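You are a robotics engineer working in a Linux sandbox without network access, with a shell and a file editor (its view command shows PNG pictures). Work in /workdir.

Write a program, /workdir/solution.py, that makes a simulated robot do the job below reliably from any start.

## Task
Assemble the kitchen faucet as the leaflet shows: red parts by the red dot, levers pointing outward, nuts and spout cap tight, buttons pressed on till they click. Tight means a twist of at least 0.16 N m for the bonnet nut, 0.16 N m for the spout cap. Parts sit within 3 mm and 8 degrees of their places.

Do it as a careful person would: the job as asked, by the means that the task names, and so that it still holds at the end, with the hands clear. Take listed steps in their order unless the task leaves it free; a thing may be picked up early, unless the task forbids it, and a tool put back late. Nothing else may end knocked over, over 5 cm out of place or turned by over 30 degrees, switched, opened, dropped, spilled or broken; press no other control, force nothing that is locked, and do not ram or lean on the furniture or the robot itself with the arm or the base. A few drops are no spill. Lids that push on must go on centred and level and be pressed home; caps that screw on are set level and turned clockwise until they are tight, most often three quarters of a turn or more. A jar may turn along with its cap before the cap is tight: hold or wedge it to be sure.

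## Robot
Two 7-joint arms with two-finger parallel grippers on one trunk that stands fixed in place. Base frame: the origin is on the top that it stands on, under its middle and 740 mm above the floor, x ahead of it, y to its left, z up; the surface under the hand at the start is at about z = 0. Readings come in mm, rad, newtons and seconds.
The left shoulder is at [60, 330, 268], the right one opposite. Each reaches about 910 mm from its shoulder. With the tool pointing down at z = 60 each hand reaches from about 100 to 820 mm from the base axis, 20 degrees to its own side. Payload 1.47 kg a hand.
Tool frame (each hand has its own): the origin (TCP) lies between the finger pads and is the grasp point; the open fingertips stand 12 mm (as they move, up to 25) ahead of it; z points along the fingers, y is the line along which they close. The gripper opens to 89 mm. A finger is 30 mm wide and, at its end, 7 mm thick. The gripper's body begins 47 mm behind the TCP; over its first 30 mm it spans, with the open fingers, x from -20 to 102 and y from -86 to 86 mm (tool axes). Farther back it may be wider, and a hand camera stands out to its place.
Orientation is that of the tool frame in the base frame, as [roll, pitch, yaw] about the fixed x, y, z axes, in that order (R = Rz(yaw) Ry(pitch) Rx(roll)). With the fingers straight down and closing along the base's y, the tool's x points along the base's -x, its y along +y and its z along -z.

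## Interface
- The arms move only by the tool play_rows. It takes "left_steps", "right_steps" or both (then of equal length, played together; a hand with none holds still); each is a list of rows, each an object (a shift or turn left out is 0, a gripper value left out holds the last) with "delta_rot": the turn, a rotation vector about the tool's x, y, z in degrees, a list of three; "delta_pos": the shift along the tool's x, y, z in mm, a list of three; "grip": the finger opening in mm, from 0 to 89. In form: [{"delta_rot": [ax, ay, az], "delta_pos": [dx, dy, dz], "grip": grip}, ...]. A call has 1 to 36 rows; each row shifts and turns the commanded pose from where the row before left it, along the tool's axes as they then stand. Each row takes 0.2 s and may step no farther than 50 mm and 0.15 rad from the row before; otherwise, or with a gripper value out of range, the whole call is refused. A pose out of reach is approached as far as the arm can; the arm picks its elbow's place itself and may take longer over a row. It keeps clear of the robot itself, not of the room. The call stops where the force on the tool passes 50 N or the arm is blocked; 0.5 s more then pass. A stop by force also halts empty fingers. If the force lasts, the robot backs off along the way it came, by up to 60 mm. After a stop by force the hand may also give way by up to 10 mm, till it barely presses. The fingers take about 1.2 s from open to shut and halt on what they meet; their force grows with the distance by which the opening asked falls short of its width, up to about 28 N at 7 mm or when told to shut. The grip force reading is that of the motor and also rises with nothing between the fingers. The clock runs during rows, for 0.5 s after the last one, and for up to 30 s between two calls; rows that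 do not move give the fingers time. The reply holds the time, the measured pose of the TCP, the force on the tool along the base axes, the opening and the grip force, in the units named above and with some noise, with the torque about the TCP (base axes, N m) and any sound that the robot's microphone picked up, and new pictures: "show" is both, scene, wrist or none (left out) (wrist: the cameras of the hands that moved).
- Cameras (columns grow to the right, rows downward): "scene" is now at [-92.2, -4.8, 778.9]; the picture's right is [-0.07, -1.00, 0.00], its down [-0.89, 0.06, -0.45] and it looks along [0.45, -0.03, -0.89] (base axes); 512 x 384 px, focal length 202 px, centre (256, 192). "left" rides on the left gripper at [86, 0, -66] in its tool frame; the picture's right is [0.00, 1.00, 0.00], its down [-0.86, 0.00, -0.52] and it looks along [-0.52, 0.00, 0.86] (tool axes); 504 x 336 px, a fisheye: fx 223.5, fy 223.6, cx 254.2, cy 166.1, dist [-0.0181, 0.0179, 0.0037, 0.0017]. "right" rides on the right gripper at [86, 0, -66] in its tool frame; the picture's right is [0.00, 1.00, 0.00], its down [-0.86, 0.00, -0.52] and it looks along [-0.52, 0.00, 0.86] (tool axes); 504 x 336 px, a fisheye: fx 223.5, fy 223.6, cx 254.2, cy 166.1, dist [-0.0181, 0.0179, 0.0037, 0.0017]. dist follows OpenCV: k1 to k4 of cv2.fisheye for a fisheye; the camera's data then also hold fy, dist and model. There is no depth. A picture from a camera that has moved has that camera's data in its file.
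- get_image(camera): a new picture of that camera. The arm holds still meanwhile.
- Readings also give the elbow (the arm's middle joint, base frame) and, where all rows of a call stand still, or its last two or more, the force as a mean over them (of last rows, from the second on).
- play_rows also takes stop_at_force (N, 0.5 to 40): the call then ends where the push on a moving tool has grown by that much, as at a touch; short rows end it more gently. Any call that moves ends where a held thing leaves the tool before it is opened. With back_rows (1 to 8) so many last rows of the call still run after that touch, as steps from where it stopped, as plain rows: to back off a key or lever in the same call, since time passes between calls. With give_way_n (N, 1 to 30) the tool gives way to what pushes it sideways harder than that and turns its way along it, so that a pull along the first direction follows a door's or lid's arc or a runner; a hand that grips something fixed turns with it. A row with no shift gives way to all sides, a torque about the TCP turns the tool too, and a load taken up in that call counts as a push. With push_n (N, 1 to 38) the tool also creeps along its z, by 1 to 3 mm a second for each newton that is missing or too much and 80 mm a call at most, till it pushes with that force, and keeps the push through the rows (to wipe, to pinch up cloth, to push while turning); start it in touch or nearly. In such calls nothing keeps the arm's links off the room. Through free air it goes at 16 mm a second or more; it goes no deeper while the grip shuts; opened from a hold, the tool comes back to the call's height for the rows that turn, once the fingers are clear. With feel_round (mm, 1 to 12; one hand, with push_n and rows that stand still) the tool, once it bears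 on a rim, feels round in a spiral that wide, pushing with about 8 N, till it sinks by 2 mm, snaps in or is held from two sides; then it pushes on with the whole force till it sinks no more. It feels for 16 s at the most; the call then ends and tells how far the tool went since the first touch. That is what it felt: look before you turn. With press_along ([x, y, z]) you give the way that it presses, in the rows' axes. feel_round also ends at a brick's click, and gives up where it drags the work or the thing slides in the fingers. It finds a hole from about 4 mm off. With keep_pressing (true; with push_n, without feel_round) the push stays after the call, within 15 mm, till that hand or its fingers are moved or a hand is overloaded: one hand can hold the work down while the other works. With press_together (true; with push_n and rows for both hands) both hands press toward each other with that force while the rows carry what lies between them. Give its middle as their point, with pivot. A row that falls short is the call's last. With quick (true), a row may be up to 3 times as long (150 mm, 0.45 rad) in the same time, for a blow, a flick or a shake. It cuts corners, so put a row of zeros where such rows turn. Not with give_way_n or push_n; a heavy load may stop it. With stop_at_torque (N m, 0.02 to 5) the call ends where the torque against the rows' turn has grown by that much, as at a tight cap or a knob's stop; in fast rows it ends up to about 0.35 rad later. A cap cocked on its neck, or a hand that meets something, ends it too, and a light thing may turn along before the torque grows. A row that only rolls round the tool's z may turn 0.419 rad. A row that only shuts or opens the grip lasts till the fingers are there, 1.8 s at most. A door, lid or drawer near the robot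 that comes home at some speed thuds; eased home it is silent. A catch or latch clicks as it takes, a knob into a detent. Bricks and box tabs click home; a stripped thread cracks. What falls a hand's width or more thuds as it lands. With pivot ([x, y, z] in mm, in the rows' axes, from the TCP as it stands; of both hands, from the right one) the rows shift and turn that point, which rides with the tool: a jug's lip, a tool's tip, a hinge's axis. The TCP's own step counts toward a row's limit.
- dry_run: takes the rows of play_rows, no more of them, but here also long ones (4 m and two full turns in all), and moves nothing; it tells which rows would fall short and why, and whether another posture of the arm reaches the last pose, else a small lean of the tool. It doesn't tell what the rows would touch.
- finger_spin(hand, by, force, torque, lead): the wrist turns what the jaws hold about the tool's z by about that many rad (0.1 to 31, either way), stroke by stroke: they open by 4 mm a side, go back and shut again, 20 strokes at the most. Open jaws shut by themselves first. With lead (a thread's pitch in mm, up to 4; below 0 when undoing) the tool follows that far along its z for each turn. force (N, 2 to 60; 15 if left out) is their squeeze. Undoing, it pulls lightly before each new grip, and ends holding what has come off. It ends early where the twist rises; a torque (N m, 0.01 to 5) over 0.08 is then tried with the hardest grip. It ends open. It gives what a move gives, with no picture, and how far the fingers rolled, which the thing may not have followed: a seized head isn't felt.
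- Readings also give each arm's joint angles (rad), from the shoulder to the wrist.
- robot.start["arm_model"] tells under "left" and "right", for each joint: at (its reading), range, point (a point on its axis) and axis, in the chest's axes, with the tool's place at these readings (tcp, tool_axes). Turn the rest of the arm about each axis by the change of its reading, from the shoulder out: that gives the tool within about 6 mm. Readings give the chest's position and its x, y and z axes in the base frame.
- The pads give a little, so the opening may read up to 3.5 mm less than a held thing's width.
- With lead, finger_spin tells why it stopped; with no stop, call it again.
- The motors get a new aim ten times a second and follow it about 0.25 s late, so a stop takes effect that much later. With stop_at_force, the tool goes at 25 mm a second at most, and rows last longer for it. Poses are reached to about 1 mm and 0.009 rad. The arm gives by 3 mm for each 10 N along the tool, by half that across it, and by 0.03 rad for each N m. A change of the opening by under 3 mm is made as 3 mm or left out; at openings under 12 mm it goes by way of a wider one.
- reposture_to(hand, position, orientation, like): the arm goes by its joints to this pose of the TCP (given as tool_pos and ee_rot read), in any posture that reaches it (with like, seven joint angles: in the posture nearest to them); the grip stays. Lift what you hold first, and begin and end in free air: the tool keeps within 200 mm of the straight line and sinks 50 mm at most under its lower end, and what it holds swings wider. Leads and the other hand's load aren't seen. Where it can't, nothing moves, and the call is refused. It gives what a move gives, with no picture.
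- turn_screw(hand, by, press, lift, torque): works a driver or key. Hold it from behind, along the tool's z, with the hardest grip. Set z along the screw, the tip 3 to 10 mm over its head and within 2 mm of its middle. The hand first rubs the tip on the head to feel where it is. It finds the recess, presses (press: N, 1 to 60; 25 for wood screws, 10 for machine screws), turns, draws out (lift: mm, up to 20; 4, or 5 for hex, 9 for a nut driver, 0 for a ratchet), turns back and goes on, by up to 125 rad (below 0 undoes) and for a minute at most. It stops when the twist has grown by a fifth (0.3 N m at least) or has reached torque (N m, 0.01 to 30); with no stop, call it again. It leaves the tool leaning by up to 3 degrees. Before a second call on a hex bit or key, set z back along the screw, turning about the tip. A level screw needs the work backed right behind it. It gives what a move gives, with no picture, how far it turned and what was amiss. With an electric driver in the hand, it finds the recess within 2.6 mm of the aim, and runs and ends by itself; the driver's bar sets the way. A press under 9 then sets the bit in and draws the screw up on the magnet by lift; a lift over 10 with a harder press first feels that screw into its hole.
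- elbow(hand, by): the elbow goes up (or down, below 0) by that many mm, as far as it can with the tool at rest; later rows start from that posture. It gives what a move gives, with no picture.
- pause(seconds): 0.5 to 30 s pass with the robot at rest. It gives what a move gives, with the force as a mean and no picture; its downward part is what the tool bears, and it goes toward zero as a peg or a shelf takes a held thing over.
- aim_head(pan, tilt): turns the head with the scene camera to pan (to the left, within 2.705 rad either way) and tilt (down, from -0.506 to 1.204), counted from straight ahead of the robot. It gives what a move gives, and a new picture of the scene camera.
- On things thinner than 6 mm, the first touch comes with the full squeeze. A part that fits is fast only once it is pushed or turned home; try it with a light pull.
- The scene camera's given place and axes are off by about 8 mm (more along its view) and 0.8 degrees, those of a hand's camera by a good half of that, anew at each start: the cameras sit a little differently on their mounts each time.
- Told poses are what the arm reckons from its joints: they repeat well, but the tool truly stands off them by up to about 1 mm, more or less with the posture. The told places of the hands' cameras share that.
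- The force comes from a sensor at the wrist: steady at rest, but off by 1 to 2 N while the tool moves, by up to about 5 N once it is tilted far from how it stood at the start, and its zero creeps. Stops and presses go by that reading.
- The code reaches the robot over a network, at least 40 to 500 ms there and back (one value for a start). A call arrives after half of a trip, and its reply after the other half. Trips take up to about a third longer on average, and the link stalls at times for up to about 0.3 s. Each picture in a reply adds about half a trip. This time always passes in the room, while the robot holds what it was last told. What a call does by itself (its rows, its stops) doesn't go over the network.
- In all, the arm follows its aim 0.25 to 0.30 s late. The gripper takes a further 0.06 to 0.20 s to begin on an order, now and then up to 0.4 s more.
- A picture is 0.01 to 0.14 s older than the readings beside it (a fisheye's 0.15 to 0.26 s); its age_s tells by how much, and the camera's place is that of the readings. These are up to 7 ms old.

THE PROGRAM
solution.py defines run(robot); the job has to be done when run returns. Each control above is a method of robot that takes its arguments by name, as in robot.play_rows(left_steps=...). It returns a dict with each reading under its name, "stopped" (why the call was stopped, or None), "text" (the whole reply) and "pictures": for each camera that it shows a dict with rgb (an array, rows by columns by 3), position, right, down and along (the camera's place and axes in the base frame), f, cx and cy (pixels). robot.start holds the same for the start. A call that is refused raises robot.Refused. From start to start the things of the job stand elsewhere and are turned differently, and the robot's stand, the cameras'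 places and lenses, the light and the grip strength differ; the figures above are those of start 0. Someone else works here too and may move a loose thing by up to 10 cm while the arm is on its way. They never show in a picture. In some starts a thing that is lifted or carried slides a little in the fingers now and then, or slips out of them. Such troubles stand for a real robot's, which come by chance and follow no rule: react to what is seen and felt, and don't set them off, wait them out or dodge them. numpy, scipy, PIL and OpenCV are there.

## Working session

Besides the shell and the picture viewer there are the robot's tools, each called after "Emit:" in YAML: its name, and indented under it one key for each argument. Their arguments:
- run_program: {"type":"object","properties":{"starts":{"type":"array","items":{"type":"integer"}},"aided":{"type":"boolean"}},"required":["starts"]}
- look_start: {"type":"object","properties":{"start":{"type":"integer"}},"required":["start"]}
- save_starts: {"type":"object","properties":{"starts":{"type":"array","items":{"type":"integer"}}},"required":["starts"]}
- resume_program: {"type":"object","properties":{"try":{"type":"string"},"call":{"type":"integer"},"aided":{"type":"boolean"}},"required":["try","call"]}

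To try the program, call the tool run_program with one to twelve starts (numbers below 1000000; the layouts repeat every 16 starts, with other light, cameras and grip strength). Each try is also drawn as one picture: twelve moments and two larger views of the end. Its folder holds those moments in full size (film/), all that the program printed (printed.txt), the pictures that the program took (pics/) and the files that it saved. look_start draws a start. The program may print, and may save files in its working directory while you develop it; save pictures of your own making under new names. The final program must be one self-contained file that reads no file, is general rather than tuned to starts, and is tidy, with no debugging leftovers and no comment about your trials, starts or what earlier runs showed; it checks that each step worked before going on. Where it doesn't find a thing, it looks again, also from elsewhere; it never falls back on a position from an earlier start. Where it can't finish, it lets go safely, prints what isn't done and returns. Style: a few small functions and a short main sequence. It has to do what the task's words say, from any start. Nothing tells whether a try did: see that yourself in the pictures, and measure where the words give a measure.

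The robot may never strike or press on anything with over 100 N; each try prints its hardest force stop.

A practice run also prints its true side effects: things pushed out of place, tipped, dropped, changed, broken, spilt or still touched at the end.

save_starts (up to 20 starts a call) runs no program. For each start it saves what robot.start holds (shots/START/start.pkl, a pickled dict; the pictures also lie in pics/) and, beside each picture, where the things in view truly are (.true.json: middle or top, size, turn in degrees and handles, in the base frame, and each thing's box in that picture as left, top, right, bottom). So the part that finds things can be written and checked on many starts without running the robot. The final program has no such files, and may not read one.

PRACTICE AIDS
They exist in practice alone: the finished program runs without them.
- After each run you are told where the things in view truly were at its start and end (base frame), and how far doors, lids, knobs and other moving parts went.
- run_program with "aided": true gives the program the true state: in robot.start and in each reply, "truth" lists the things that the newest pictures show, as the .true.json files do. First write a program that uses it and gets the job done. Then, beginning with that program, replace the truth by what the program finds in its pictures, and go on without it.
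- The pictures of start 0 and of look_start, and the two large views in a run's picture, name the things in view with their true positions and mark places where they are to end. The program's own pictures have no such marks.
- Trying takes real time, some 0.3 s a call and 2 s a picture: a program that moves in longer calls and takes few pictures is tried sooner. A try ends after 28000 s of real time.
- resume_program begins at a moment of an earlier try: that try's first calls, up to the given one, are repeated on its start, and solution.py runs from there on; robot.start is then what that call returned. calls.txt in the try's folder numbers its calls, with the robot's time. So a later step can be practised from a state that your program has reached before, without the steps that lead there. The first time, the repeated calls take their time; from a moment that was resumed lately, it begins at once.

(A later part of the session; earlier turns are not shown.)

```bash
cd /workdir/dev; cat p6_*.py
```

```text
# ---------------------------------------------------------------- the bench: what stands where

LOOKOUTS = (330, -55), (480, -30), (300, -5), (440, 5), (480, 35), (320, 35), (350, 62)
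TABLE = (-20, -720), (720, 720)
FLOORS = 0, 13, 46.4, 62.3


@lru_cache(30)
def tree_of(shape):
    return cKDTree(shape.points)


class Thing:
    """Something on the table, with the views that it was found in."""

    def __init__(self, shape, pose, kind=None, views=()):
        self.shape, self.pose, self.kind, self.views = shape, pose, kind, list(views)

    @property
    def middle(self):
        return place_of(self.pose, self.shape.middle)

    @property
    def points(self):
        return apply(self.pose, self.shape.points)

    @property
    def faces(self):
        return apply(self.pose, self.shape.faces)

    def distances(self, points):
        """How far each point is from this thing, up to 10 mm."""
        return tree_of(self.shape).query(apply(inv(self.pose), points), distance_upper_bound=10)[0]

    @property
    def odds(self):
        """A thing that stands upright is a little more likely than one that does not."""
        return 1.07 if lean_of(self.pose[:3, 2]) < 5 else 1


class Bench:
    """The arms and all that is known about the table.

    todo: the steps still to be done.
    unsure: the parts that have been handled since they were last seen.
    hints: faint sightings of parts that are missing.
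    bare: the first survey's views with the parts painted out, except for the kinds that were then unseen.
    tried, failures: the grasps that have been tried in the present step, and where they have left the parts.
    """

    def __init__(self, robot):
        self.robot, self.arms = robot, (Arm(robot, 'right'), Arm(robot, 'left'))
        self.trunk, self.faucet, self.red_side = Thing(TRUNK, np.eye(4)), None, 0
        self.fixtures, self.parts, self.fitted, self.views, self.surveys = [], [], {}, [], 0
        self.todo, self.unsure, self.hints, self.tried, self.failures = list(STEPS), [], [], [], []
        self.bare, self.unseen = [], []

    def things(self, *but):
        return [t for t in (self.trunk, self.faucet, *self.fixtures, *self.parts) if t and t not in but]

    def points(self, *but):
        return np.concatenate([t.points for t in self.things(*but)])

    def faces(self, near, *but):
        """The triangles of the things that may hide what lies at a point."""
        return [t.faces for t in self.things(*but) if norm(t.points[:, :2] - near[:2], axis=1).min() < 150]

    def seat(self, kind, side=0):
        """Where a part belongs, in the faucet's frame."""
        side *= self.red_side
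        return shift(0, side * SOCKET_Y, kind.seated) @ turn(z={SPOUT: 180, LEVER: 90 * side}.get(kind, 0))

    def add(self, step, pose):
        """Makes a fitted part, at that pose in the faucet's frame, a piece of the faucet."""
        self.fitted[step], self.faucet.shape = pose, FAUCET
        for (kind, _), T in self.fitted.items():
            self.faucet.shape = self.faucet.shape.joined(kind.shape, T)

    def missing(self):
        """A kind for each part that is still needed and has not been found."""
        kinds = [kind for kind, _ in self.todo]
        for part in self.parts:
            kinds.remove(part.kind)
        return kinds

    def travel(self, arm, goal, opening=None):
        """Takes the hand to the goal with the other arm out of the way; tells whether it got there."""
        def plan():
            return route(arm, goal, arm.boxes(max(arm.gap, opening or 0)), self.points())

        way = self.clear_way_for(arm) and (plan() or self.unwind(arm) and plan())
        if way and not arm.play(way, grip=opening) and arm.reply['stopped']:
            raise Trouble(f'the {arm.side} arm has been held up: {arm.reply["stopped"]}')
        return bool(way) and arm.miss(goal) < 15

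    def retreat(self, arm, bearing, height):
        """Takes the hand up to a place high above everything, as far as its posture allows."""
        goal = arm.unpolar(bearing, 370, height, 0, 0, 180)
        if arm.miss(goal) > 30:
            up = shift(z=np.clip(height - arm.pose[2, 3], 0, 150)) @ arm.pose
            arm.play(route(arm, goal, arm.boxes(arm.gap), self.points()) or line(arm.pose, up) + arm.arc(up, goal))
        return goal

    def unwind(self, arm):
        """Gives an arm a fresh posture if its joints have wound themselves up; tells whether they had."""
        wound = max(abs(arm.joints[[2, 4]])) > 35
        if wound:
            arm.reposture(self.retreat(arm, 0, 380))
        return wound

    def clear_way_for(self, arm):
        return self.park(self.arms[arm is self.arms[0]])

    def park(self, arm):
        """Takes the hand off to its own side; tells whether it is there."""
        return arm.miss(self.retreat(arm, 85 * arm.outward, 340)) < 150

    def overlook(self, arm, bearing, radius, height, yaw=0):
        """Takes a picture straight down from a place given about the shoulder; tells whether the hand got there."""
        eye = arm.base @ turn(z=bearing) @ shift(radius, 0, height) @ turn(z=180 + yaw)
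        there = self.travel(arm, eye @ turn(y=20) @ DOWN @ shift(*-MOUNT[:3, 3]), opening=89)
        if there:
            self.views.append(arm.look())
        return there

    def survey(self):
        """Pictures of the whole table, from other places each time."""
        self.views, aside = [], (0, -1, 1)[self.surveys % 3]
        self.surveys += 1
        for arm, (radius, bearing) in product(self.arms, LOOKOUTS):
            self.overlook(arm, -arm.outward * (bearing + 12 * aside), radius, 350, 35 * aside)

    def peek(self, arm, point, height, roll):
        """Takes a picture with the hand over a point; tells whether it could get there."""
        T = arm.over(point, height, roll, (240, 650))
        there = arm.strain(T) < np.inf and clearance(T, hand_boxes(89), self.points()) > 20 and self.travel(arm, T, 89)
        if there:
            self.views.append(arm.look())
        return there

    def look_around(self, point):
        """Pictures of one place from close by: from above and from three sides."""
        self.views, spot = [], shift(*point)
        arms = sorted(self.arms, key=lambda arm: abs(arm.polar(spot)[1] - 400))
        any(self.overlook(arm, arm.polar(spot)[0], np.clip(arm.polar(spot)[1], 260, 560), 290) for arm in arms)
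        for roll in 70, 180, 290:
            any(self.peek(arm, point, height, roll) for arm in arms for height in (130, 175, 220))

    def rate(self, thing):
        """The merit and the tint of a thing in its views."""
        others = self.faces(thing.middle, thing)
        return np.array([judge(thing.shape, thing.pose, thing.views, others) for judge in (merit, tint)])

    def evidence(self, thing):
        """How much in its views speaks for a thing."""
        points = marks(thing.shape, thing.pose, thing.views, self.faces(thing.middle, thing))
        return (points - 0.25).sum() * thing.odds / max(len(thing.views), 3)

    def matched(self, thing):
        """The pose near its present one in which a thing fits its views best; if it lies, also turned by quarters."""
        shape, T, middle, views = thing.shape, thing.pose, thing.middle, thing.views
        others = self.faces(middle, thing)
        if thing.kind is SPOUT:
            return refine(shape, T, views, [3, 3, 3, 6, 6, 4], others=others)
        if T[2, 3] < 1 and lean_of(T[:3, 2]) < 1:
            return refine(shape, T, views, [3, 3, 0, 0, 0, 3], others=others)
        poses = [shift(*middle) @ turn(z=yaw) @ shift(*-middle) @ T for yaw in range(0, 360, 90 if abs(T[2, 2]) < 0.9 else 360)]
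        poses = [seek(shape, T, views, [2, 2, 1.5, 4, 4, 6], others=others) for T in poses]
        T = max(poses, key=lambda T: (marks(shape, T, views, others) - 0.25).sum())
        foot = apply(T, shape.points)[:, 2].min()
        return T if foot > 4 else refine(shape, shift(z=-foot) @ T, views, [2, 2, 0, 1, 1, 2], others=others, reaches=(2, 1.5))

    def taken(self, thing):
        """Tells whether a part's place is that of one that is known already."""
        return thing.kind and any(norm(thing.middle - part.middle) < 15 for part in self.parts)

    def possible(self, thing, seat):
        """Tells whether a thing could lie so: in its seat, or resting on something and in nothing else's place."""
        T, points = thing.pose, thing.points[::5]
        foot, others = points[:, 2].min(), self.things(*self.fixtures)
        if seat is not None and norm(T[:2, 3] - seat[:2, 3]) < 4 and foot > seat[2, 3] - 1:
            return True
        borne = foot < 5 or min(t.distances(points[points[:, 2] < foot + 5]).min() for t in self.things()) < 7
        inside = np.min([t.distances(points[points[:, 2] > foot + 5]) for t in others], 0) < 4
        return borne and inside.mean() < 0.2 and not self.taken(thing)

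    def sightings(self, shape, peaks, least, tries, kind=None, seat=None, backdrop=()):
        """The things of that shape that the views bear out at some of the peaks and the backdrop does not, the best first."""
        checked = []
        for _, T in sorted(peaks, key=lambda peak: -peak[0]):
            thing = Thing(shape, T, kind)
            middle = thing.middle
            if sum(norm(middle[:2] - t.middle[:2]) < 20 for t in checked) < 6 and self.possible(thing, seat):
                thing.views = nearest_views(self.views, middle, 5)
                if tint(shape, T, thing.views[:3]) > 0.6 * least[1] and not self.shows_in(backdrop, thing):
                    thing.pose = self.matched(thing)
                    checked.append(thing)
            if len(checked) == tries:
                break
        found = (t for t in checked if all(self.rate(t) > least) and not self.taken(t) and not self.shows_in(backdrop, t))
        return sorted(found, key=self.evidence, reverse=True)

    def shows_in(self, views, thing):
        """Tells whether other views bear a thing out nearly as well as its own."""
        views, others = nearest_views(views, thing.middle, 5), self.faces(thing.middle, thing)
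        there = merit(thing.shape, thing.pose, views, others)
        return there > 0.15 and there > 0.5 * merit(thing.shape, thing.pose, thing.views, others)

    def find_faucet(self):
        """Finds the faucet, and by it how the cameras truly sit on the hands."""
        for _, T in Overhead(self.views, *TABLE).peaks(FAUCET, [turn(z=yaw) for yaw in range(-90, 90, 3)], 1):
            T = calibrate(self.views, T)
            if merit(FAUCET, T, nearest_views(self.views, T[:3, 3], 5)) > 0.45:
                self.faucet = Thing(FAUCET, T)
                return
        raise Trouble('the faucet is not to be seen')

    def study_faucet(self):
        """Looks at the faucet closely with each hand: to calibrate the cameras finely, and to find the red dot."""
        for arm, (roll, y) in product(self.arms[::-1], ((60, 50), (140, -50), (220, 50), (300, -50))):
            self.peek(arm, place_of(self.faucet.pose, [0, y, 0]), 175, roll)
        pose = calibrate(self.views, self.faucet.pose)

        def redness(guess):
            dot = place_of(pose @ turn(z=guess[0]), np.multiply(DOT, [1, guess[1], 1]))
            rgb = np.array([sample(v.rgb, v.project(np.eye(4), dot[None]))[0] for v in nearest_views(self.views, dot, 5)])
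            return np.median(rgb[:, 0] / (rgb[:, 1] + 10))

        yaw, self.red_side = max(product((0, 180), (1, -1)), key=redness)
        self.faucet.pose = pose @ turn(z=yaw)

    def find_fixtures(self):
        self.fixtures = []
        overhead = Overhead(self.views, *TABLE, blind=[self.faucet.faces, self.trunk.faces])
        for shape in LEAFLET, RACK, STAND:
            peaks = overhead.peaks(shape, [turn(z=yaw) for yaw in range(-44, 45, 2)])
            self.fixtures += self.sightings(shape, peaks, (0.4, 0.3), tries=5)[:1]

    def find_parts(self, wanted):
        """Brings the list of parts up to date with a survey; if the wanted kind is not upright, looks for it from close by."""
        for part in list(self.parts):
            part.views = nearest_views(self.views, part.middle, 5)
            if self.rate(part)[0] < 0.75 * part.kind.least[0]:
                self.parts.remove(part)
        overhead = Overhead(self.views, *TABLE, blind=[t.faces for t in self.things(*self.parts) if t.shape not in (RACK, STAND)])
        for kind in sorted(self.missing(), key=lambda kind: (kind in CARTRIDGES.values(), kind is CAP, -kind.least[0])):
            rests = kind.rests(kind.upright, (0, 10) if kind is SPOUT else (0,))
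            peaks = [peak for turns in rests for peak in overhead.peaks(kind.shape, turns)]
            self.parts += self.sightings(kind.shape, peaks, kind.least, 6 + 2 * len(rests), kind)[:1]
        if wanted in self.missing():
            any(map(self.search_near, self.leads(wanted)))

    def backdrop(self, kind):
        """Views of the table without any part of that kind, if there are such."""
        return [] if kind in self.unseen else self.bare

    def search(self, kind, groups, low, high, seat=None, guesses=()):
        """Even faint sightings of a part in a patch of the table, however it lies; each group of views is searched."""
        rests = kind.rests(kind.upright + kind.fallen, FLOORS) + kind.rests([np.eye(4)], np.arange(kind.seated, kind.gate, 10))
        found = []
        for views in groups:
            overhead = Overhead(views, low, high, blind=[t.faces for t in self.things() if t.shape in (TRUNK, LEAFLET)])
            peaks = [(1, T) for T in guesses] + [peak for turns in rests for peak in overhead.peaks(kind.shape, turns, 15)]
            found += self.sightings(kind.shape, peaks, np.multiply(kind.least, (0.45, 0.8)), 18, kind, seat, self.backdrop(kind))
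        return sorted(found, key=self.evidence, reverse=True)

    def leads(self, kind):
        """The likeliest few sightings, far apart, of a part that the survey does not show clearly."""
        leads, known = [], [part.faces for part in self.parts]
        for thing in self.search(kind, [[view.news(self.backdrop(kind)).without(known) for view in self.views]], *TABLE):
            if all(norm(thing.middle - lead.middle) > 90 for lead in leads):
                leads.append(thing)
        return leads[:3]

    def likeliest(self, things):
        """Of things sorted by their evidence, the one that shows most crisply among the better ones."""
        def crisp(thing):
            others = self.faces(thing.middle)
            return thing.odds ** 0.5 * sum(crispness(thing.shape, thing.pose, view, others) for view in thing.views)

        least = 0.5 * self.evidence(things[0])
        return max(things[:1] + [thing for thing in things[1:16] if self.evidence(thing) > least], key=crisp)

    def search_near(self, guess, seat=None):
        """Looks for a part around where it is guessed to be; tells whether it clearly is there."""
        def misleads(thing):
            return sum(norm(thing.middle - place) < 8 for place in self.failures) >= 3 and self.evidence(thing) < 35

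        kind, point = guess.kind, guess.middle
        self.look_around(point)
        found = self.search(kind, [self.views[:1], self.views], point[:2] - 160, point[:2] + 160, seat, [guess.pose])
        self.hints += found[:1]
        clear = [thing for thing in found if not misleads(thing)]
        if clear and self.rate(clear[0])[0] > 0.8 * kind.least[0]:
            self.parts.append(self.likeliest(clear))
            return True
        return False

    def locate(self, kind, seat):
        """The loose part of that kind that is nearest to the seat; first looks for whatever has got lost."""
        def of_kind(things):
            return [thing for thing in things if thing.kind is kind]

        self.hints, lost = [], False
        while self.unsure:
            part = self.unsure[-1]
            self.parts = [other for other in self.parts if other is not part]
            self.failures.append(part.middle)
            lost |= not self.search_near(part, seat if part.kind is kind else None)
            self.unsure.pop()
        for attempt in range(3):
            if lost and not attempt or not of_kind(self.parts):
                self.survey()
                self.find_fixtures()
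                self.find_parts(kind)
            if not of_kind(self.parts):
                self.parts += sorted(of_kind(self.hints), key=self.evidence)[-1:]
        if not of_kind(self.parts):
            raise Hopeless(f'no {kind.name} is to be seen')
        return min(of_kind(self.parts), key=lambda part: norm(part.middle - seat[:3, 3]))
```

```bash
cd /workdir/dev; cat p7_*.py
```

```text
# ---------------------------------------------------------------- taking a part

Grasp = namedtuple('Grasp', 'arm handle square grip opening')  # grip: the tool's pose in the part's frame


def seatings(kind, seat):
    """The poses in which a part of that kind sits right."""
    return [seat @ turn(z=yaw) for yaw in range(0, 360, kind.period or 15)]


def repeats(earlier, arm, tool, within=40):
    """How many of the earlier tool poses, each with its arm, are much like this one."""
    return sum(a is arm and norm(T[:2, 3] - tool[:2, 3]) < within and norm(untwist(inv(T) @ tool)[3:]) < 17 for a, T in earlier)


def effort(bench, part, seat, grasp):
    """What it costs to come at the part from that side, and to go on to the seat or to stand it up."""
    arm, kind, tool = grasp.arm, part.kind, part.pose @ grasp.grip
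    cost = arm.strain(tool) + 10 * repeats(bench.tried, arm, tool) + 2 * sum(a is arm for a, _ in bench.tried)
    if grasp.square:
        return cost + min(20, *(arm.strain(T @ grasp.grip) for T in seatings(kind, seat)[::1 if kind.period else 3]))
    lean = lean_of(-(kind.rest @ grasp.grip)[:3, 2])
    rank = 30 if grasp.handle is kind.handles[-1] else min(kind.handles.index(grasp.handle), 3)
    return cost + 25 + rank + lean / 5 + np.clip(lean - 60, 0, 30) / 2


def grips(kind, grasp):
    """The grasp's grip, shifted so that the pads get hold of the handle in various ways; each with a cost."""
    (low, high), width = grasp.handle.band, grasp.handle.width
    x, _, z = apply(inv(grasp.grip) @ grasp.handle.at, np.linspace([0, 0, low], [0, 0, high], 10)).T
    shifts = product(np.arange(-18, 19, 1.5), [0]) if grasp.square else product(range(-18, 19, 3), range(-6, 9, 2))
    for aside, depth in np.add(list(shifts), [0, z.max()]):
        contact = (high - low) * np.clip(np.minimum(13 - abs(x + aside), depth + 2 - z) / 4, 0, 1).mean()
        grip = grasp.grip @ shift(-aside, 0, depth - fingertip(width))
        if contact >= 3:
            drop = np.clip(1.5 - lowest(kind.rest @ grip, hand_boxes(width)), 0, 10)
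            yield abs(aside) / (2 if grasp.square else 6) + max(0, 7 - contact) + drop, grip


def room_for(part, grip, width, points):
    """The room that the fingers have on their way in, and the best opening for it."""
    tool, found = part.pose @ grip, [(0, 0)]
    for opening in width + 9, min(width + 18, 89):
        boxes = hand_boxes(opening) - [[0, 0, 60], [0, 0, 0]]
        if lowest(tool, boxes) < 1 or clearance(grip, boxes, part.shape.points, 1) < 0.2:
            continue
        room = clearance(tool, boxes, points, (opening - width) / 2)
        if room < 1.5:
            break
        found.append((clearance(shift(z=part.kind.holder) @ tool, boxes, points, room), opening))
    return max(found)


def worked_out(bench, part, grasp):
    """The best grip of that direction for which there is room, as (cost, grasp); the cost is infinite if there is none."""
    width, points, best = grasp.handle.width, bench.points(part), (np.inf, None)
    points = points[norm(points - place_of(part.pose @ grasp.grip, [0, 0, -140]), axis=1) < 240]
    for cost, grip in sorted(grips(part.kind, grasp), key=lambda f: f[0]):
        if cost < best[0] and lowest(part.pose @ grip, hand_boxes(width)) > 1:
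            room, opening = room_for(part, grip, width, points)
            cost += 1.5 * max(0, 7 - room)
            if room > 1.5 and cost < best[0] and clearance(grip, hand_boxes(width + 4), part.shape.points, 1) > 0.2:
                best = cost, grasp._replace(grip=grip, opening=opening)
    if best[1]:
        eye = (hover(part.pose @ best[1].grip, width) @ MOUNT)[:3, 3]
        faces = np.concatenate([part.faces[:0], *bench.faces(part.middle, part)])
        return best[0] + 8 * hidden(eye, part.points[::20], faces).mean(), best[1]
    return best


def grasps(bench, part, seat):
    """The ways to take the part, the best first. A square one holds it as it can be fitted."""
    queue = []
    for handle in part.kind.handles:
        for yaw, lean, arm in product(handle.yaws, range(-180, 180, 10), bench.arms):
            grip = handle.at @ shift(z=np.mean(handle.band)) @ turn(z=yaw) @ turn(y=lean) @ DOWN
            if (part.pose @ grip)[2, 2] < -0.45:
                grasp = Grasp(arm, handle, lean == 0 and handle is part.kind.handles[0], grip, None)
                heappush(queue, (effort(bench, part, seat, grasp), len(queue), grasp))
    while queue and queue[0][0] < np.inf:
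        cost, index, grasp = heappop(queue)
        if grasp.opening:
            yield grasp
        else:
            more, grasp = worked_out(bench, part, grasp)
            heappush(queue, (cost + more, index, grasp))


def approach(bench, part, seat):
    """Brings an open hand over the part; returns the grasp that it is set for."""
    refused = []
    for grasp in grasps(bench, part, seat):
        arm, tool = grasp.arm, part.pose @ grasp.grip
        over = hover(tool, grasp.handle.width)
        if len(refused) == 40:
            break
        if not repeats(refused, arm, tool):
            if bench.clear_way_for(arm) and arm.miss(over) > 60:
                bench.unwind(arm)
            if arm.reaches(arm.arc(arm.pose, shift(z=80) @ over) + [over, tool]) and bench.travel(arm, over, grasp.opening):
                bench.tried.append((arm, tool))
                return grasp
            refused.append((arm, tool))
    raise Trouble(f'no way to take the {part.kind.name}')


def sight(bench, arm, part):
    """Looks at the part from close by, and corrects its pose; tells whether it was about where it was thought to be."""
    kind, T, view, others = part.kind, part.pose, arm.look(), bench.faces(part.middle, part)
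    tilted = kind is SPOUT or lean_of(T[:3, 2]) > 10
    if tilted:
        part.views = [view] + part.views[:4]
        T = bench.matched(part)
    T = seek(kind.shape, T, [view], [3, 3, 0, 0, 0, 2 if tilted else 4 * (kind.period in (60, 360))], others=others)
    if kind.period == 180 and not tilted:
        yaws = np.arange(0, 180, 10)
        wave = [merit(kind.shape, T @ turn(z=yaw), [view], others) for yaw in yaws] @ np.exp(4j * np.radians(yaws))
        T = T @ turn(z=np.angle(wave, deg=True) / 4)
    if kind is LEVER and not tilted:
        T = max((T @ turn(z=yaw) for yaw in range(0, 360, 6)), key=lambda T: marks(kind.shape, T, [view], others).sum())
        T = refine(kind.shape, T, [view], [1, 1, 0, 0, 0, 2], others=others)
    if merit(kind.shape, T, [view], others) < 0.55 * kind.least[0] or tint(kind.shape, T, [view], others) < 0.7 * kind.least[1]:
        raise Trouble(f'the {kind.name} is not where it was')
    change, part.pose = untwist(inv(part.pose) @ T), T
    return norm(change[:3]) < 5 and norm(change[3:]) < 10


def close_on(arm, kind, width, square=True):
    """Shuts the fingers; where they catch a part with flats by its corners, tries again a little further round."""
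    start, way = arm.pose, np.sign(arm.polar(arm.pose)[5] - 180)
    arm.squeeze(width)
    for angle in (22, -22, 45) if square and kind.period in (60, 180) else ():
        if width + 1 < arm.gap < width * 1.15 + 4:
            arm.grip(width + 14)
            arm.move(start @ turn(z=way * angle))
            arm.squeeze(width)
    if abs(arm.gap - width + 1) > (2.8 if square else 5):
        raise Trouble(f'the fingers have no proper hold on the {kind.name}')


def take(bench, part, seat):
    """Shuts a hand on the part; returns the grasp."""
    bench.unsure.append(part)
    for _ in range(3):
        grasp = approach(bench, part, seat)
        if sight(bench, grasp.arm, part):
            break
        bench.tried.pop()
    arm, tool = grasp.arm, part.pose @ grasp.grip
    arm.move(hover(tool, grasp.handle.width) @ shift(z=12))
    for _ in range(3):
        if arm.miss(tool) > 1.5:
            arm.move(tool, 5, stop_at_force=8)
    if arm.miss(tool) > 3:
        raise Trouble(f'the fingers did not get round the {part.kind.name}')
    off = (inv(arm.pose) @ tool)[:3, 3]
    close_on(arm, part.kind, grasp.handle.width, grasp.square)
    bench.parts.remove(part)
    arm.load, arm.held, arm.held_gap = part, shift(off[0], 0, off[2]) @ inv(grasp.grip), arm.gap
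    return grasp


def check_hold(arm, view):
    """Corrects the held part's pose in the tool frame by a picture; it may have slid."""
    shape, T, yaw = arm.load.shape, view.tool @ arm.held, 1.5 * (arm.load.kind is LEVER)
    pinch = view.tool @ shift(z=fingertip(arm.gap) - 5)
    steady = refine(shape, T, [view], [0.8, 0.2, 0.2, 0, 0.5, yaw], pinch, reaches=(2.5, 2, 1.5))
    slid = seek(shape, T, [view], [5, 0, 5, 0, 6, yaw], pinch)
    doubt = 0.05 + 0.01 * norm(slid[:3, 3] - steady[:3, 3])
    arm.held = inv(view.tool) @ (slid if merit(shape, slid, [view]) > max(merit(shape, steady, [view]), 0.33) + doubt else steady)


def lift(arm):
    """Raises the part that the hand has shut on, and sees how it is held."""
    up = shift(z=arm.load.kind.holder) @ arm.pose
    way = line(arm.pose, up, 15) + line(up, up @ shift(z=arm.load.kind.holder - 45), 15)
    arm.play(way if arm.reaches(way) else line(arm.pose, arm.pose @ shift(z=-55), 15))
    view, shape = arm.look(), arm.load.shape
    if arm.load.kind.period == 180:
        arm.held = max((arm.held, arm.held @ turn(z=90)), key=lambda T: merit(shape, view.tool @ T, [view]))
    check_hold(arm, view)


def set_down_poses(arm):
    """Tool poses that stand the held part on the table at the origin, or come near to that; each with a cost."""
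    upright = arm.load.kind.rest @ inv(arm.held)
    hinge = unit(np.cross(upright[:3, 2], [0, 0, -1]))
    for tilt in np.arange(0, lean_of(-upright[:3, 2]) + 1, 8):
        tool = resting(arm.load.shape, turn(*hinge * tilt) @ arm.load.kind.rest) @ inv(arm.held)
        drop = max(0, 1.5 - min(lowest(tool, hand_boxes(gap)) for gap in (arm.gap, arm.gap + 14)))
        if drop < 12 and lean_of(-tool[:3, 2]) < 62:
            yield tilt / 2 + drop, shift(z=drop) @ tool


def free_spots(bench, arm):
    """Tool poses that set the held part down clear of the finished faucet, and handy for its seat; the best first."""
    faucet, points, found = bench.faucet.pose, bench.points(), []
    around = cKDTree(np.concatenate([points, apply(faucet @ bench.seat(SPOUT), SPOUT.shape.points)])[:, :2])
    seat = faucet @ bench.seat(*next(step for step in bench.todo if step[0] is arm.load.kind))
    for radius, bearing in product((280, 350, 420, 490), range(-60, 61, 10)):
        spot = arm.base @ turn(z=bearing) @ shift(radius)
        onward = min(30, *(sum(a.strain(a.over(T[:3, 3], 100)) for T in (spot, seat)) for a in bench.arms))
        for (cost, tool), yaw in product(islice(set_down_poses(arm), 3), range(0, 360, 30)):
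            T = spot @ turn(z=yaw) @ tool
            part = apply(T @ arm.held, arm.load.shape.points[::30])[:, :2]
            room, away = around.query(part)[0].min(), abs(part - faucet[:2, 3]).max(0)
            if room > 40 and all(away < (260, 520)):
                found.append((cost + onward + arm.strain(T) + max(0, 90 - room) / 4 + norm(away) / 100 + arm.miss(T) / 150, T))
    boxes = arm.boxes(arm.gap + 14)
    return (T for cost, T in sorted(found, key=lambda f: f[0]) if cost < np.inf and clearance(T, boxes, points) > 25)


def put_down(bench, arm):
    """Lowers the held part onto a free spot, or else where the hand is."""
    refused = []
    for T in free_spots(bench, arm):
        if not repeats(refused, arm, T, 150):
            if len(refused) == 25 or bench.travel(arm, shift(z=40) @ T):
                break
            refused.append((arm, T))
    hand = min(lowest(arm.pose, hand_boxes(gap)) for gap in (arm.gap, arm.gap + 14))
    arm.move(shift(z=-min(arm.load.points[:, 2].min() + 2, hand - 1.5)) @ arm.pose, 3, stop_at_force=5)


def let_go(bench):
    """Empties the hands, and draws them back from a part that they were at."""
    for arm in bench.arms:
        if arm.load:
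            put_down(bench, arm)
        if arm.load or bench.unsure and arm.pose[2, 3] < 200:
            arm.release()
            arm.move(hover(arm.pose, arm.gap), 15)


def obstacle(bench, part, seat):
    """A loose part that has to be moved first, because it hems the part in or the spout would stand over it."""
    def best(thing):
        return next(grasps(bench, thing, seat), None)

    others = sorted((p for p in bench.parts if p is not part), key=lambda p: norm(p.middle - part.middle))
    if not best(part):
        others = [p for p in others if norm(p.middle - part.middle) < 150]
    elif part.kind is SPOUT:
        pose, part.pose = part.pose, seat
        others = [p for p in others if norm(p.middle - part.middle) < 250 and not getattr(best(p), 'square', False)]
        part.pose = pose
    else:
        return None
    return next(filter(best, others), None)
```

```bash
cd /workdir/dev; cat p8_*.py
```

```text
# ---------------------------------------------------------------- fitting a part

TWISTS = 0.25, 0.25, 0.21, 0.18
PITCH, THREAD = 1.6, 4.3
DROOP, DRAG, PLAY = 4.0, 2.5, 4.0
ATTEMPTS = 16


def sits(part, seat):
    off = inv(seat) @ part.pose
    return (norm(off[:2, 3]) < 3 and -THREAD - 3 < off[2, 3] < 2.5 and lean_of(off[:3, 2]) < 10
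            and (part.kind.period != 360 or abs(heading(off[:, 0])) < 10))


def faucet_in(bench, views, others=()):
    """The faucet's pose as these very views show it."""
    return refine(bench.faucet.shape, bench.faucet.pose, views, [1.5, 1.5, 0.7, 0, 0, 0.2], others=others)


def aim(bench, arm, seat):
    """Lines the held part up over its seat by sight; returns the tool's pose at the seat."""
    kind = arm.load.kind
    for _ in range(4):
        view = arm.look()
        check_hold(arm, view)
        goal = faucet_in(bench, [view], [arm.load.faces]) @ seat @ inv(arm.held)
        over = shift(z=kind.clear - kind.seated) @ goal
        error = untwist(inv(arm.pose) @ over)
        if norm(error[:2]) < 0.6 and norm(error[3:]) < 1:
            break
        arm.move(over)
    return goal


def lower(arm, goal):
    """Lets the part down onto its seat, feeling for the way in where it catches; tells whether it got there."""
    kind = arm.load.kind
    short = 4.5 * (kind is RING)
    gate, end = shift(z=kind.gate - kind.seated + 4) @ goal, shift(z=short or -2.5) @ goal
    if arm.move(gate, 5, stop_at_force=6):
        arm.move(end, 2.5, stop_at_force=6)
    for _ in range(2):
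        if arm.pose[2, 3] - goal[2, 3] > short + 2.2:
            arm.play([arm.pose] * 3, push_n=8, feel_round=4)
    return arm.pose[2, 3] - goal[2, 3] <= short + 2.2


def insert(bench, arm, seat):
    """Carries the held part to the faucet and sets it in its seat."""
    kind, points = arm.load.kind, bench.points(bench.faucet)

    def tool(T):
        return bench.faucet.pose @ T @ inv(arm.held)

    def cost(T):
        return arm.strain(tool(T)) + abs(arm.polar(tool(T))[5] - 290) / 5 * (kind in (NUT, CAP))

    for seat in sorted(seatings(kind, seat), key=cost):
        if (cost(seat) < np.inf and clearance(tool(seat), hand_boxes(kind.width + 14), points) > 8
                and bench.travel(arm, shift(z=kind.clear - kind.seated) @ tool(seat))):
            break
    else:
        raise Trouble(f'no way to bring the {kind.name} to its seat')
    for _ in range(3):
        goal = aim(bench, arm, seat)
        if lower(arm, goal):
            return
        arm.move(shift(z=kind.clear - kind.seated + goal[2, 3] - arm.pose[2, 3]) @ arm.pose, 10)
    raise Trouble(f'the {kind.name} does not go in')


def plumb(arm, axis, height):
    """The tool pointing straight down along a vertical axis, and turned about it as it is now."""
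    return shift(*axis[:2], height) @ turn(z=heading(-arm.pose[:3, 0])) @ DOWN


def roll(arm, angle, lead=0.0, **options):
    """Turns the hand about its own axis, clockwise from above, following a thread of that lead."""
    count = int(abs(angle) / 23.5) + 1
    step = shift(z=lead * angle / 360 / count) @ turn(z=angle / count)
    return arm.play([arm.pose @ np.linalg.matrix_power(step, i + 1) for i in range(count)], **options)


def press(arm, top, opening, force):
    """Presses on a part's top with the fingertips; returns how far above that point they came to rest."""
    touch = plumb(arm, top, top[2] + fingertip(opening))
    arm.move(shift(z=9) @ touch)
    arm.grip(opening)
    arm.move(shift(z=-3 - 0.35 * force) @ touch, 1, stop_at_force=force)
    height = arm.pose[2, 3] - touch[2, 3]
    arm.move(shift(z=9) @ touch)
    return height


def screw(arm, kind, top):
    """Runs the nut or cap down its thread in long strokes, tightens it, and feels that it has come right down."""
    def regrip(angle):
        arm.release()
        roll(arm, angle)
        arm.move(plumb(arm, top, arm.pose[2, 3]))
        close_on(arm, kind, kind.width)

    if norm(arm.pose[:2, 3] - top[:2]) > 2 or lean_of(-arm.pose[:3, 2]) > 2:
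        regrip(0)
    left = 990
    while left > 0:
        stroke = min(left, arm.polar(arm.pose)[5] - 45)
        left = left - stroke if roll(arm, stroke, PITCH, stop_at_torque=0.1) else 0
        regrip(-60 * ((315 - arm.polar(arm.pose)[5]) // 60))
    for torque in TWISTS:
        arm.call('finger_spin', hand=arm.side, by=4.0, force=60, torque=torque, lead=PITCH)
        if 'rose to the torque' in (arm.reply['stopped'] or ''):
            break
    else:
        raise Trouble(f'the {kind.name} does not get tight')
    if abs(press(arm, top, 20 * (kind is NUT), 4)) > 2.5:
        raise Trouble(f'the {kind.name} has not come down its thread')


def click(arm, kind, top):
    """Lets the button go and presses it home."""
    arm.release()
    for force in 30, 40, 40:
        press(arm, top, 0, force)
        if arm.snapped:
            return
    raise Trouble(f'the {kind.name} does not click')


def inspect(bench, arm, kind, seat):
    """Lets go, rises, and makes sure by sight that the part is in its seat; returns its pose on the faucet."""
    arm.release()
    arm.move(shift(z=max(30, kind.clear + 30 - arm.pose[2, 3])) @ arm.pose, 15)
    arm.grip(70)
    views, droop = [arm.look()], DROOP * (kind.period == 360)
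    for again in False, True:
        if again:
            bench.look_around(place_of(bench.faucet.pose, seat[:3, 3]))
            views += bench.views
        faucet = faucet_in(bench, views)
        others, spread = [apply(faucet, bench.faucet.shape.faces)], [0.4, 0.4, 0.7, 0, droop / 2, {60: 15, 360: 3}.get(kind.period, 0)]
        T = seek(kind.shape, faucet @ seat @ turn(y=droop), views, spread, faucet @ seat, others)
        if merit(kind.shape, T, views, others) > 0.3:
            return inv(faucet) @ T
    raise Trouble(f'the {kind.name} is not in its seat')


def swivel_spout(bench):
    """Sets the spout a little short of straight, as the cap will drag it on; the fingers close loosely on its nose."""
    pose = bench.seat(SPOUT) @ turn(z=DRAG) @ turn(y=DROOP)
    tools = [bench.faucet.pose @ shift(*place_of(pose, [150, PLAY, 90])) @ turn(z=DRAG + yaw) @ DOWN for yaw in (0, 180)]
    for arm, tool in sorted(product(bench.arms, tools), key=lambda pair: pair[0].strain(pair[1])):
        if bench.travel(arm, shift(z=40) @ tool, opening=80):
            if arm.move(tool, 5, stop_at_force=8):
                arm.grip(25)
                arm.grip(60)
                bench.add((SPOUT, 0), pose)
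            arm.move(shift(z=40) @ tool)
            break
    return True


def fit(bench):
    """One try at the next step; tells whether it is done. A part that cannot be fitted as it is held stays in the hand."""
    kind, seat = bench.todo[0][0], bench.seat(*bench.todo[0])
    place = bench.faucet.pose @ seat
    part = bench.locate(kind, place)
    grasp = take(bench, obstacle(bench, part, place) or part, place)
    arm, ready = grasp.arm, grasp.square and grasp.arm.load is part
    if not (ready and sits(part, place)):
        lift(arm)
        if not ready or lean_of(-arm.held[:3, 2]) > 10:
            return False
        insert(bench, arm, seat)
    seat = shift(z=-THREAD if kind in (NUT, CAP) else -(kind in BUTTONS.values())) @ seat
    top = np.r_[part.pose[:2, 3], seat[2, 3] + kind.height]
    if kind in (NUT, CAP):
        screw(arm, kind, top)
    if kind in BUTTONS.values():
        click(arm, kind, top)
    bench.add(bench.todo[0], inspect(bench, arm, kind, seat))
    bench.unsure.remove(part)
    return True


# ---------------------------------------------------------------- the job


def explore(bench):
    bench.survey()
    first = list(bench.views)
    bench.find_faucet()
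    bench.find_fixtures()
    bench.study_faucet()
    bench.find_parts(SPOUT)
    bench.bare, bench.unseen = [view.without([part.faces for part in bench.parts]) for view in first], bench.missing()
    return True


def withdraw(bench):
    return all([bench.park(arm) for arm in bench.arms])


def persist(bench, action):
    """Tries an action, with empty hands each time, until it works out; tells whether it did."""
    bench.tried, bench.failures, bench.surveys = [], [], 0
    for arm in bench.arms:
        arm.snapped = False
    for _ in range(ATTEMPTS):
        try:
            let_go(bench)
            if action(bench):
                return True
        except Hopeless as trouble:
            print(trouble)
            break
        except (Trouble, bench.robot.Refused) as trouble:
            print(trouble)
    return False


def assemble(bench):
    while bench.todo and persist(bench, fit):
        kind, _ = bench.todo.pop(0)
        print('fitted:', kind.name)
        if kind is SPOUT:
            persist(bench, swivel_spout)
        if kind is CAP:
            bench.add((SPOUT, 0), bench.seat(SPOUT))  # the cap has drawn the spout level


def run(robot):
    bench = Bench(robot)
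    if persist(bench, explore):
        assemble(bench)
    persist(bench, withdraw)
    if bench.todo:
        print('not done:', ', '.join(kind.name for kind, _ in bench.todo))
```

```bash
cd /workdir/dev; cat rp.py; echo -----; cat t63.py; echo -----; cat suffix.py; echo -----; cat hooks.py; echo ----; cat tools.py; echo ---; cat ed.py; ls ../runs; df -h /workdir | tail -1
```

```text
"""replay helpers"""
from tools import *
def REC(run,s):
    out=[]; f=open(f'/workdir/runs/{run:03d}_start{s}/rec.pkl','rb')
    while True:
        try: e=pickle.load(f)
        except Exception: return out
        if not isinstance(e[2],str): out.append(e)
def RV(rec,n,M):
    r=rec[n][2]; h,p=[(h,p) for h,p in r['pictures'].items() if h!='scene'][0]
    v=View({**p,'rgb':cv2.imdecode(p['rgb'],1)},M[h],r[h+'_finger_gap']); v.hand=h; v.reply=r; v.n=n; return v
def TRU(rec,n,word): return [t for t in rec[n][2].get('truth',[]) if word in t['name']]
exec(open('/workdir/dev/state.py').read())
records,view_of=_records,_view
class FakeRobot:
    def __init__(s,folder,n=0): s.start={**[r[2] for r in _records(folder)[:n+1] if 'right_finger_gap' in r[2]][-1],'pictures':{}}
def ST(run,s,n=None):
    folder=f'/workdir/runs/{run:03d}_start{s}'
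    ns=sorted(int(f.split('_')[-1][:-4]) for f in glob.glob(folder+'/state_*.pkl'))
    n=ns[-1] if n is None else max(k for k in ns if k<=n)
    b,st=_load(f'{folder}/state_{n}.pkl',FakeRobot(folder,n)); b.M={a.side:a.mount for a in b.arms}; b.folder=folder
    b.V=lambda k:_view((folder,k),b.M)
    return b
-----
from rp import *
b=ST(32,4006,619); M=b.M
print({h:untwist(m) for h,m in M.items()})
S=BUTTONS['red'].shape
def make(d): return [loft('red', [(0, 0), (10.55, 0), (10.55, 10), (6, 11.8), (0, 12.6)]), patch('', d['hole'], 0, at=turn(x=180))]
up=lambda c: shift(c[0],c[1],0)
dn=lambda c: shift(c[0],c[1],12.6)@turn(x=180)
G=[[up((302,-456)),[b.V(k) for k in (622,625,628,631,635)],[2,2,0,0,0,0]]]+[[dn(c),[b.V(k) for k in ks],[2,2,0,2,2,0]] for c,ks in (((303,-470),(679,682,685,688,692)),((308,-465),(783,786,789,792)),((302,-473),(1058,1061,1064,1067,1071)))]
for g in G:
    for v in g[1]: print(v.n,v.hand,v.reply[v.hand+'_joint angles'],(refine(S,g[0],[v],[3,3,0,0,0,0],reaches=(6,4,3,2))[:2,3]-g[0][:2,3]))
dimfit(make,dict(hole=4.1),G,reaches=(5,4,3,2,1.5),cams={'right':M['right']}); print(untwist(M['right']))
for g in G:
    print([ (refine(S,g[0],[v],[3,3,0,0,0,0],reaches=(6,4,3,2))[:2,3]-g[0][:2,3]).round(1).tolist() for v in g[1]])
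-----


# ======================================================================== dev harness
import pickle as _pk, time as _tm, sys as _sys, traceback as _tb, os as _os, resource as _rs
np.set_printoptions(precision=1, suppress=True, linewidth=220)
_LOG = None
_TAP = None


def log(*a):
    if _LOG:
        _LOG.write(" ".join(map(str, a)) + "\n"); _LOG.flush()


class _Tap:
    def __init__(s, robot):
        s.r, s.start, s.Refused, s.n, s.last, s.truth = robot, robot.start, robot.Refused, 0, robot.start, {}
        s.rec = open('rec.pkl', 'wb')
        s.keep('start', {}, robot.start)

    def keep(s, name, kw, rep):
        r = dict(rep)
        r['pictures'] = {k: {**p, 'rgb': cv2.imencode('.png', p['rgb'])[1]} for k, p in rep.get('pictures', {}).items() if k != 'scene' or s.n}
        _pk.dump((name, kw, r), s.rec); s.rec.flush()

    def __getattr__(s, name):
        def call(**kw):
            f, names = _sys._getframe(1), []
            while f:
                if f.f_code.co_name not in ('call', 'play', '<genexpr>', 'wrapped', 'run', '_run', '<module>', '<listcomp>', '<lambda>', '_tagged_look', '_resume', 'assemble') and 'solution' in f.f_code.co_filename + 'solution' * (f.f_globals is globals()): names.append(f.f_code.co_name)
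                f = f.f_back
            try:
                rep = getattr(s.r, name)(**kw)
            except s.Refused as e:
                log('REFUSED', name, e); _pk.dump((name, kw, str(e)), s.rec); raise
            s.n += 1
            s.keep(name, kw, rep)
            side = kw.get('hand') or ('left' if 'left_steps' in kw else 'right')
            opts = {k: v for k, v in kw.items() if 'steps' not in k and k != 'hand'}
            where = '>'.join(names[:3][::-1])
            if name == 'dry_run':
                if 'every row is in reach' not in rep['text']: log(f'   #{s.n} dry {side[0]} {where}: {rep["text"][:260]!r}')
                return rep
            s.last = rep
            if side + '_tool_pos' not in rep:
                log(f'#{s.n} {name} {opts}'); return rep
            extra = [l for l in rep['text'].split('\n') if not l.startswith(('left_', 'right_', 'time_s', 'chest', 'head pan', 'left joints', 'right joints')) and l.strip()]
            rows = kw.get(side + '_steps', [])
            e = rep[side + '_ee_rot']
            log(f'#{s.n} t={rep["time_s"]:.0f} {side[0].upper()} {where} {name if name != "play_rows" else len(rows)} {opts or ""} p={np.array(rep[side + "_tool_pos"])} yaw={np.degrees(e[2]):.0f} '
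                f'F={np.array(rep[side + "_ft_force"])} Tz={rep[side + "_torque"][2]} g={rep[side + "_finger_gap"]}', ' | '.join(extra)[:330])
            return rep
        return call


def _truth(name, near):
    name = {'red': 'hot', 'blue': 'cold'}.get(name.split()[0], '') + ' ' + name.split()[-1]
    T = [t for t in _TAP.last.get('truth', []) if all(w in t['name'] for w in name.split())]
    if not T:
        return ''
    t = min(T, key=lambda t: norm(np.array(t['centre']) - near))
    return f'truth {t["centre"]} yaw {t.get("yaw")} tilt {t.get("tilt")} err {near - t["centre"]}'


def _say(kind, T):
    m = place_of(T, kind.shape.middle)
    return f'{kind.name} at {m} yaw {heading(T[:3, 0]):.0f} lean {lean_of(T[:3, 2]):.0f} ' + _truth(kind.name, m)


def _wrap(owner, name, after=None, before=None):
    space = globals() if owner is None else None
    if (space is not None and name not in space) or (space is None and not hasattr(owner, name)):
        return
    f = space[name] if space is not None else getattr(owner, name)

    def wrapped(*a, **k):
        t = _tm.process_time()
        if before: before(*a, **k)
        r = f(*a, **k)
        try:
            log(f'  = {name} [{_tm.process_time() - t:.1f}s]', after(r, *a, **k) if after else '')
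        except Exception as e:
            log('  = ', name, 'log failed', repr(e))
        return r
    if space is not None: space[name] = wrapped
    else: setattr(owner, name, wrapped)


exec(open('/workdir/dev/state.py').read())
exec(open('/workdir/dev/hooks.py').read())
exec(open('/workdir/dev/exper.py').read())
_run = run


def run(robot):
    global _LOG, _TAP
    _LOG = open('log.txt', 'w')
    _TAP = _Tap(robot)
    try:
        if robot.start['time_s'] > 1:
            _resume(_TAP)
        else:
            (_experiment() or _run)(_TAP)
    except Exception:
        log(_tb.format_exc()); print(_tb.format_exc()[-900:])
    print('cpu', round(_tm.process_time()), 'mem', _rs.getrusage(0).ru_maxrss // 1024, 'calls', _TAP.n)
-----
def _parts(b): return ''.join('\n      ' + _say(p.kind, p.pose) for p in b.parts)
_wrap(Bench, 'find_faucet', lambda r, b: f'{untwist(b.faucet.pose)}')
_wrap(Bench, 'study_faucet', lambda r, b: f'{untwist(b.faucet.pose)} red {b.red_side} mounts {[untwist(a.mount) for a in b.arms]}')
_wrap(Bench, 'find_fixtures', lambda r, b: f'{[untwist(f.pose)[[0, 1, 5]] for f in b.fixtures]}')
_wrap(Bench, 'find_parts', lambda r, b, w: f'missing {[k.name for k in b.missing()]}' + _parts(b))
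_wrap(Bench, 'search', lambda r, b, kind, groups, lo, hi, seat=None, guesses=(): f'{kind.name} {lo} {hi} views {len(b.views)}' + ''.join(f'\n      {b.evidence(t):.0f} {np.round(b.rate(t), 2).tolist()} ' + _say(kind, t.pose) for t in r[:4]))
_wrap(None, 'obstacle', lambda r, b, p, s: r and _say(r.kind, r.pose))
_wrap(None, 'approach', lambda r, b, p, s: f'{r.arm.side} square {r.square} handle {p.kind.handles.index(r.handle)} open {r.opening} polar {r.arm.polar(p.pose @ r.grip)} part in tool {inv(r.grip)[:3, 3]} lean {lean_of(-r.grip[:3, 2]):.0f}')
_wrap(None, 'sight', lambda r, b, arm, p: _say(p.kind, p.pose) + f' merit {merit(p.shape, p.pose, [arm.view], b.faces(p.middle, p)):.2f}')
_held = []
_wrap(None, 'check_hold', lambda r, arm, view: f'held {arm.held[:3, 3]} lean {lean_of(-arm.held[:3, 2]):.1f} moved {untwist(inv(_held.pop()) @ arm.held)} merit {merit(arm.load.shape, view.tool @ arm.held, [view]):.2f} ' + _say(arm.load.kind, view.tool @ arm.held), before=lambda arm, view: _held.append(arm.held))
_wrap(None, 'aim', lambda r, b, arm, seat: f'goal {r[:3, 3]} part {place_of(r @ arm.held, np.zeros(3))}')
_wrap(None, 'lower', lambda r, arm, goal: f'{r} above goal {arm.pose[:3, 3] - goal[:3, 3]}')
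_wrap(None, 'press', lambda r, arm, top, o, f: f'height {r:.1f}')
_wrap(None, 'put_down', lambda r, b, arm: f'{_say(arm.load.kind, arm.load.pose)} foot {arm.load.points[:, 2].min():.1f} polar {arm.polar(arm.pose)}')
def _insp(r, b, arm, kind, seat):
    F = faucet_in(b, [arm.view])
    return f'off seat {untwist(inv(seat) @ r)} merit {merit(kind.shape, F @ r, [arm.view], [apply(F, b.faucet.shape.faces)]):.2f} ' + _say(kind, b.faucet.pose @ r) + (' SPOUT ' + _truth('swivel spout', np.zeros(3)) if kind is CAP else '')
_wrap(None, 'inspect', _insp)
def _spout(b, arm, tag):
    arm.look(); log('   ', tag, [(t['name'], t['centre'], t['yaw'], t['tilt']) for t in _TAP.last.get('truth', []) if 'spout' in t['name']])
_wrap(None, 'swivel_spout', lambda r, b: _spout(b, min(b.arms, key=lambda a: a.pose[2, 3]), 'swivelled'))
_wrap(Bench, 'unwind', lambda r, b, arm: f'{r} {arm.side}')
_wrap(None, 'fit', before=lambda b: (log('======== FIT', b.todo[0][0].name, 'after call', _TAP.n), _dump(b)))
_look = Arm.look
def _tagged_look(arm, *a, **k):
    v = _look(arm, *a, **k); v.source = (_os.getcwd(), _TAP.n); return v
Arm.look = _tagged_look
_print = print
def print(*a):
    log('!!' if not str(a[0]).startswith('fitted') else '>>', *a)
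    if not str(a[0]).startswith('fitted'): _print(f'#{_TAP.n}', *a)
----
import pickle,glob,time,sys
for f in ('p1_geo','p2_view','p3_things','p4_find','p5_arm','p6_bench','p7_take','p8_fit'): exec(open(f'/workdir/dev/{f}.py').read())
np.set_printoptions(precision=2,suppress=True,linewidth=200)
def mount(x): return twist(np.r_[x[:3],np.degrees(np.array(x[3:])/100)])
M0=pickle.load(open('/workdir/dev/M0.pkl','rb'))
def LV(f,M=M0):
    r=pickle.load(open(f if f[0]=='/' else f'/workdir/runs/{f}.pkl','rb')); h,p=list(r['pictures'].items())[0]
    v=View(p,M[h],r.get(h+'_finger_gap',89)); v.hand=h; v.reply=r; return v
def draw(v,items,size=360,zoom=None,centre=None,text='',others=()):
    pts=[v.project(T,v.outline(s,T,others)[:,0]) for s,T in items]
    allp=np.concatenate(pts) if pts else np.zeros((0,2))
    if centre is None: centre=(allp.min(0)+allp.max(0))/2 if len(allp) else np.array([252,168])
    if zoom is None: zoom=min(8,np.min(size/(np.ptp(allp,axis=0)+16))) if len(allp) else 1
    w,h=(size,size) if np.isscalar(size) else size
    A=np.array([[-zoom,0,w/2+zoom*centre[0]],[0,-zoom,h/2+zoom*centre[1]]])
    im=cv2.warpAffine(np.ascontiguousarray(v.picture['rgb']),A,(w,h),flags=cv2.INTER_CUBIC)
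    for u in allp@A[:,:2].T+A[:,2]: cv2.circle(im,(int(u[0]*16),int(u[1]*16)),12,(0,255,0),-1,cv2.LINE_AA,4)
    cv2.putText(im,text,(3,14),0,0.45,(255,255,0),1)
    return im
def grid(ims,cols,out='/workdir/dev/m.png'):
    ims=list(ims)
    while len(ims)%cols: ims.append(ims[0]*0)
    cv2.imwrite(out,np.vstack([np.hstack(ims[i:i+cols]) for i in range(0,len(ims),cols)])[...,::-1])
def dimfit(make,d0,groups,sig=1.5,reaches=(3,2,1.5,1.2),cams=None):
    """make(d)->list of lofts; groups: list of [T,views,spread]; cams: dict hand->mount to be refined"""
    keys=list(d0); d=dict(d0); keys=[k for k in keys if not k.startswith('_')]
    for reach in reaches:
        S=Shape(*make(d)); rows=[]
        dS=[]
        for k in keys:
            dS.append(Shape(*make({**d,k:d[k]+1e-5})).edges)
            if dS[-1].shape!=S.edges.shape: dS[-1]=Shape(*make({**d,k:d[k]-1e-5})).edges; dS[-1]=2*S.edges-dS[-1]
        D=np.array([(e[:,0]-S.edges[:,0])/1e-5 for e in dS]).reshape(len(keys),-1,3)
        from scipy.spatial import cKDTree
        tree=cKDTree(S.edges[:,:2].reshape(-1,6))
        obs=[]
        for g,(T,views,spread) in enumerate(groups):
            for v in views:
                e=v.outline(S,T); idx=tree.query(e.reshape(-1,6))[1]
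                obs.append((g,v,e,D[:,idx],nearest_edges(v,T,e,reach)))
        nk=len(keys); hands=list(cams or [])
        base={h:cams[h].copy() for h in hands}
        def poses(x): return [shift(*T[:3,3])@twist(x[nk+6*g:nk+6*g+6]*np.array(s))@shift(*-T[:3,3])@T for g,(T,_,s) in enumerate(groups)]
        def f(x):
            Ts=poses(x); out=[x*0.3]
            for i,h in enumerate(hands): cams[h][:]=base[h]@twist(x[len(x)-6*i-6:len(x)-6*i]*[3,3,3,.5,.5,.5])
            for g,v,e,Dg,(uv,n,w) in obs:
                m=((v.project(Ts[g],e[:,0]+np.tensordot(x[:nk]*sig,Dg,1))-uv)*n).sum(1)
                out.append(m*np.sqrt(w/(1+abs(m)*4/reach)**1.5))
            return np.concatenate(out)
        x=least_squares(f,np.zeros(nk+6*len(groups)+6*len(hands)),max_nfev=10).x; f(x)
        for k,dx in zip(keys,x): d[k]+=dx*sig
        for g,T in zip(groups,poses(x)): g[0]=T
    print({k:round(float(v),2) for k,v in d.items()})
    return Shape(*make(d))
def rundir(s): return f'/workdir/runs/{"007" if s<4 else "008"}_start{s}/'
def SV(s):
    M={'left':np.eye(4),'right':np.eye(4)}
    return [LV(rundir(s)+f'sv_{h}{i}.pkl',M) for h in ('right','left') for i in range(7)]
def TR(s): return [t for k,t in sorted(pickle.load(open(rundir(s)+'truth.pkl','rb')).items(),key=lambda kv:kv[0][1][1])]
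def CV(s):
    F,a,b=pickle.load(open(f'/workdir/dev/cal{s}.pkl','rb')); M={'right':a,'left':b}
    return F,[LV(rundir(s)+f'sv_{h}{i}.pkl',M) for h in ('right','left') for i in range(7)],M
---
def sub(f,a,b,n=1):
    p=open('/workdir/dev/'+f).read()
    assert p.count(a)>=1 and (n==0 or p.count(a)==n),(f,a,p.count(a))
    open('/workdir/dev/'+f,'w').write(p.replace(a,b))
def func(f,name,new,indent=''):
    """replace def/class name by new text"""
    import re
    p=open('/workdir/dev/'+f).read()
    m=re.search(rf'^{indent}(def|class) {name}\b.*\n(({indent}[ ].*)?\n)*',p,re.M); assert m,(f,name)
    tail=len(m.group(0))-len(m.group(0).rstrip('\n'))
    open('/workdir/dev/'+f,'w').write(p[:m.start()]+(new.strip('\n')+'\n'*tail if new else '')+p[m.end():])
002_start1
003_start0
004_start0
005_start0
006_start0
007_start0
007_start1
007_start2
007_start3
008_start10
008_start11
008_start12
008_start13
008_start14
008_start15
008_start4
008_start5
008_start6
008_start7
008_start8
008_start9
009_start0
010_start0
011_start0
012_start0
013_start0
014_start0
015_start0
016_start0
017_start0
018_start0
019_start0
020_start0
021_start0
021_start1
021_start3
021_start6
022_start1584
022_start1600
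022_start1607
022_start1608
022_start2
022_start4
022_start5
022_start9
023_start11
023_start14
024_start11
024_start14
025_start0
026_start1
026_start10
026_start11
026_start14
026_start2
026_start7
027_start2004
027_start2005
027_start2008
027_start2009
028_start2000
028_start2002
028_start2003
028_start2006
028_start2011
028_start2012
028_start2013
028_start2015
029_start2000
029_start2001
029_start2007
029_start2010
029_start2012
029_start2013
030_start3008
030_start3011
030_start3012
030_start3014
030_start3017
030_start3022
031_start3011
032_start4000
032_start4001
032_start4002
032_start4003
032_start4004
032_start4005
032_start4006
032_start4007
/dev/vda        252G  7.4G   74G  10% /
```

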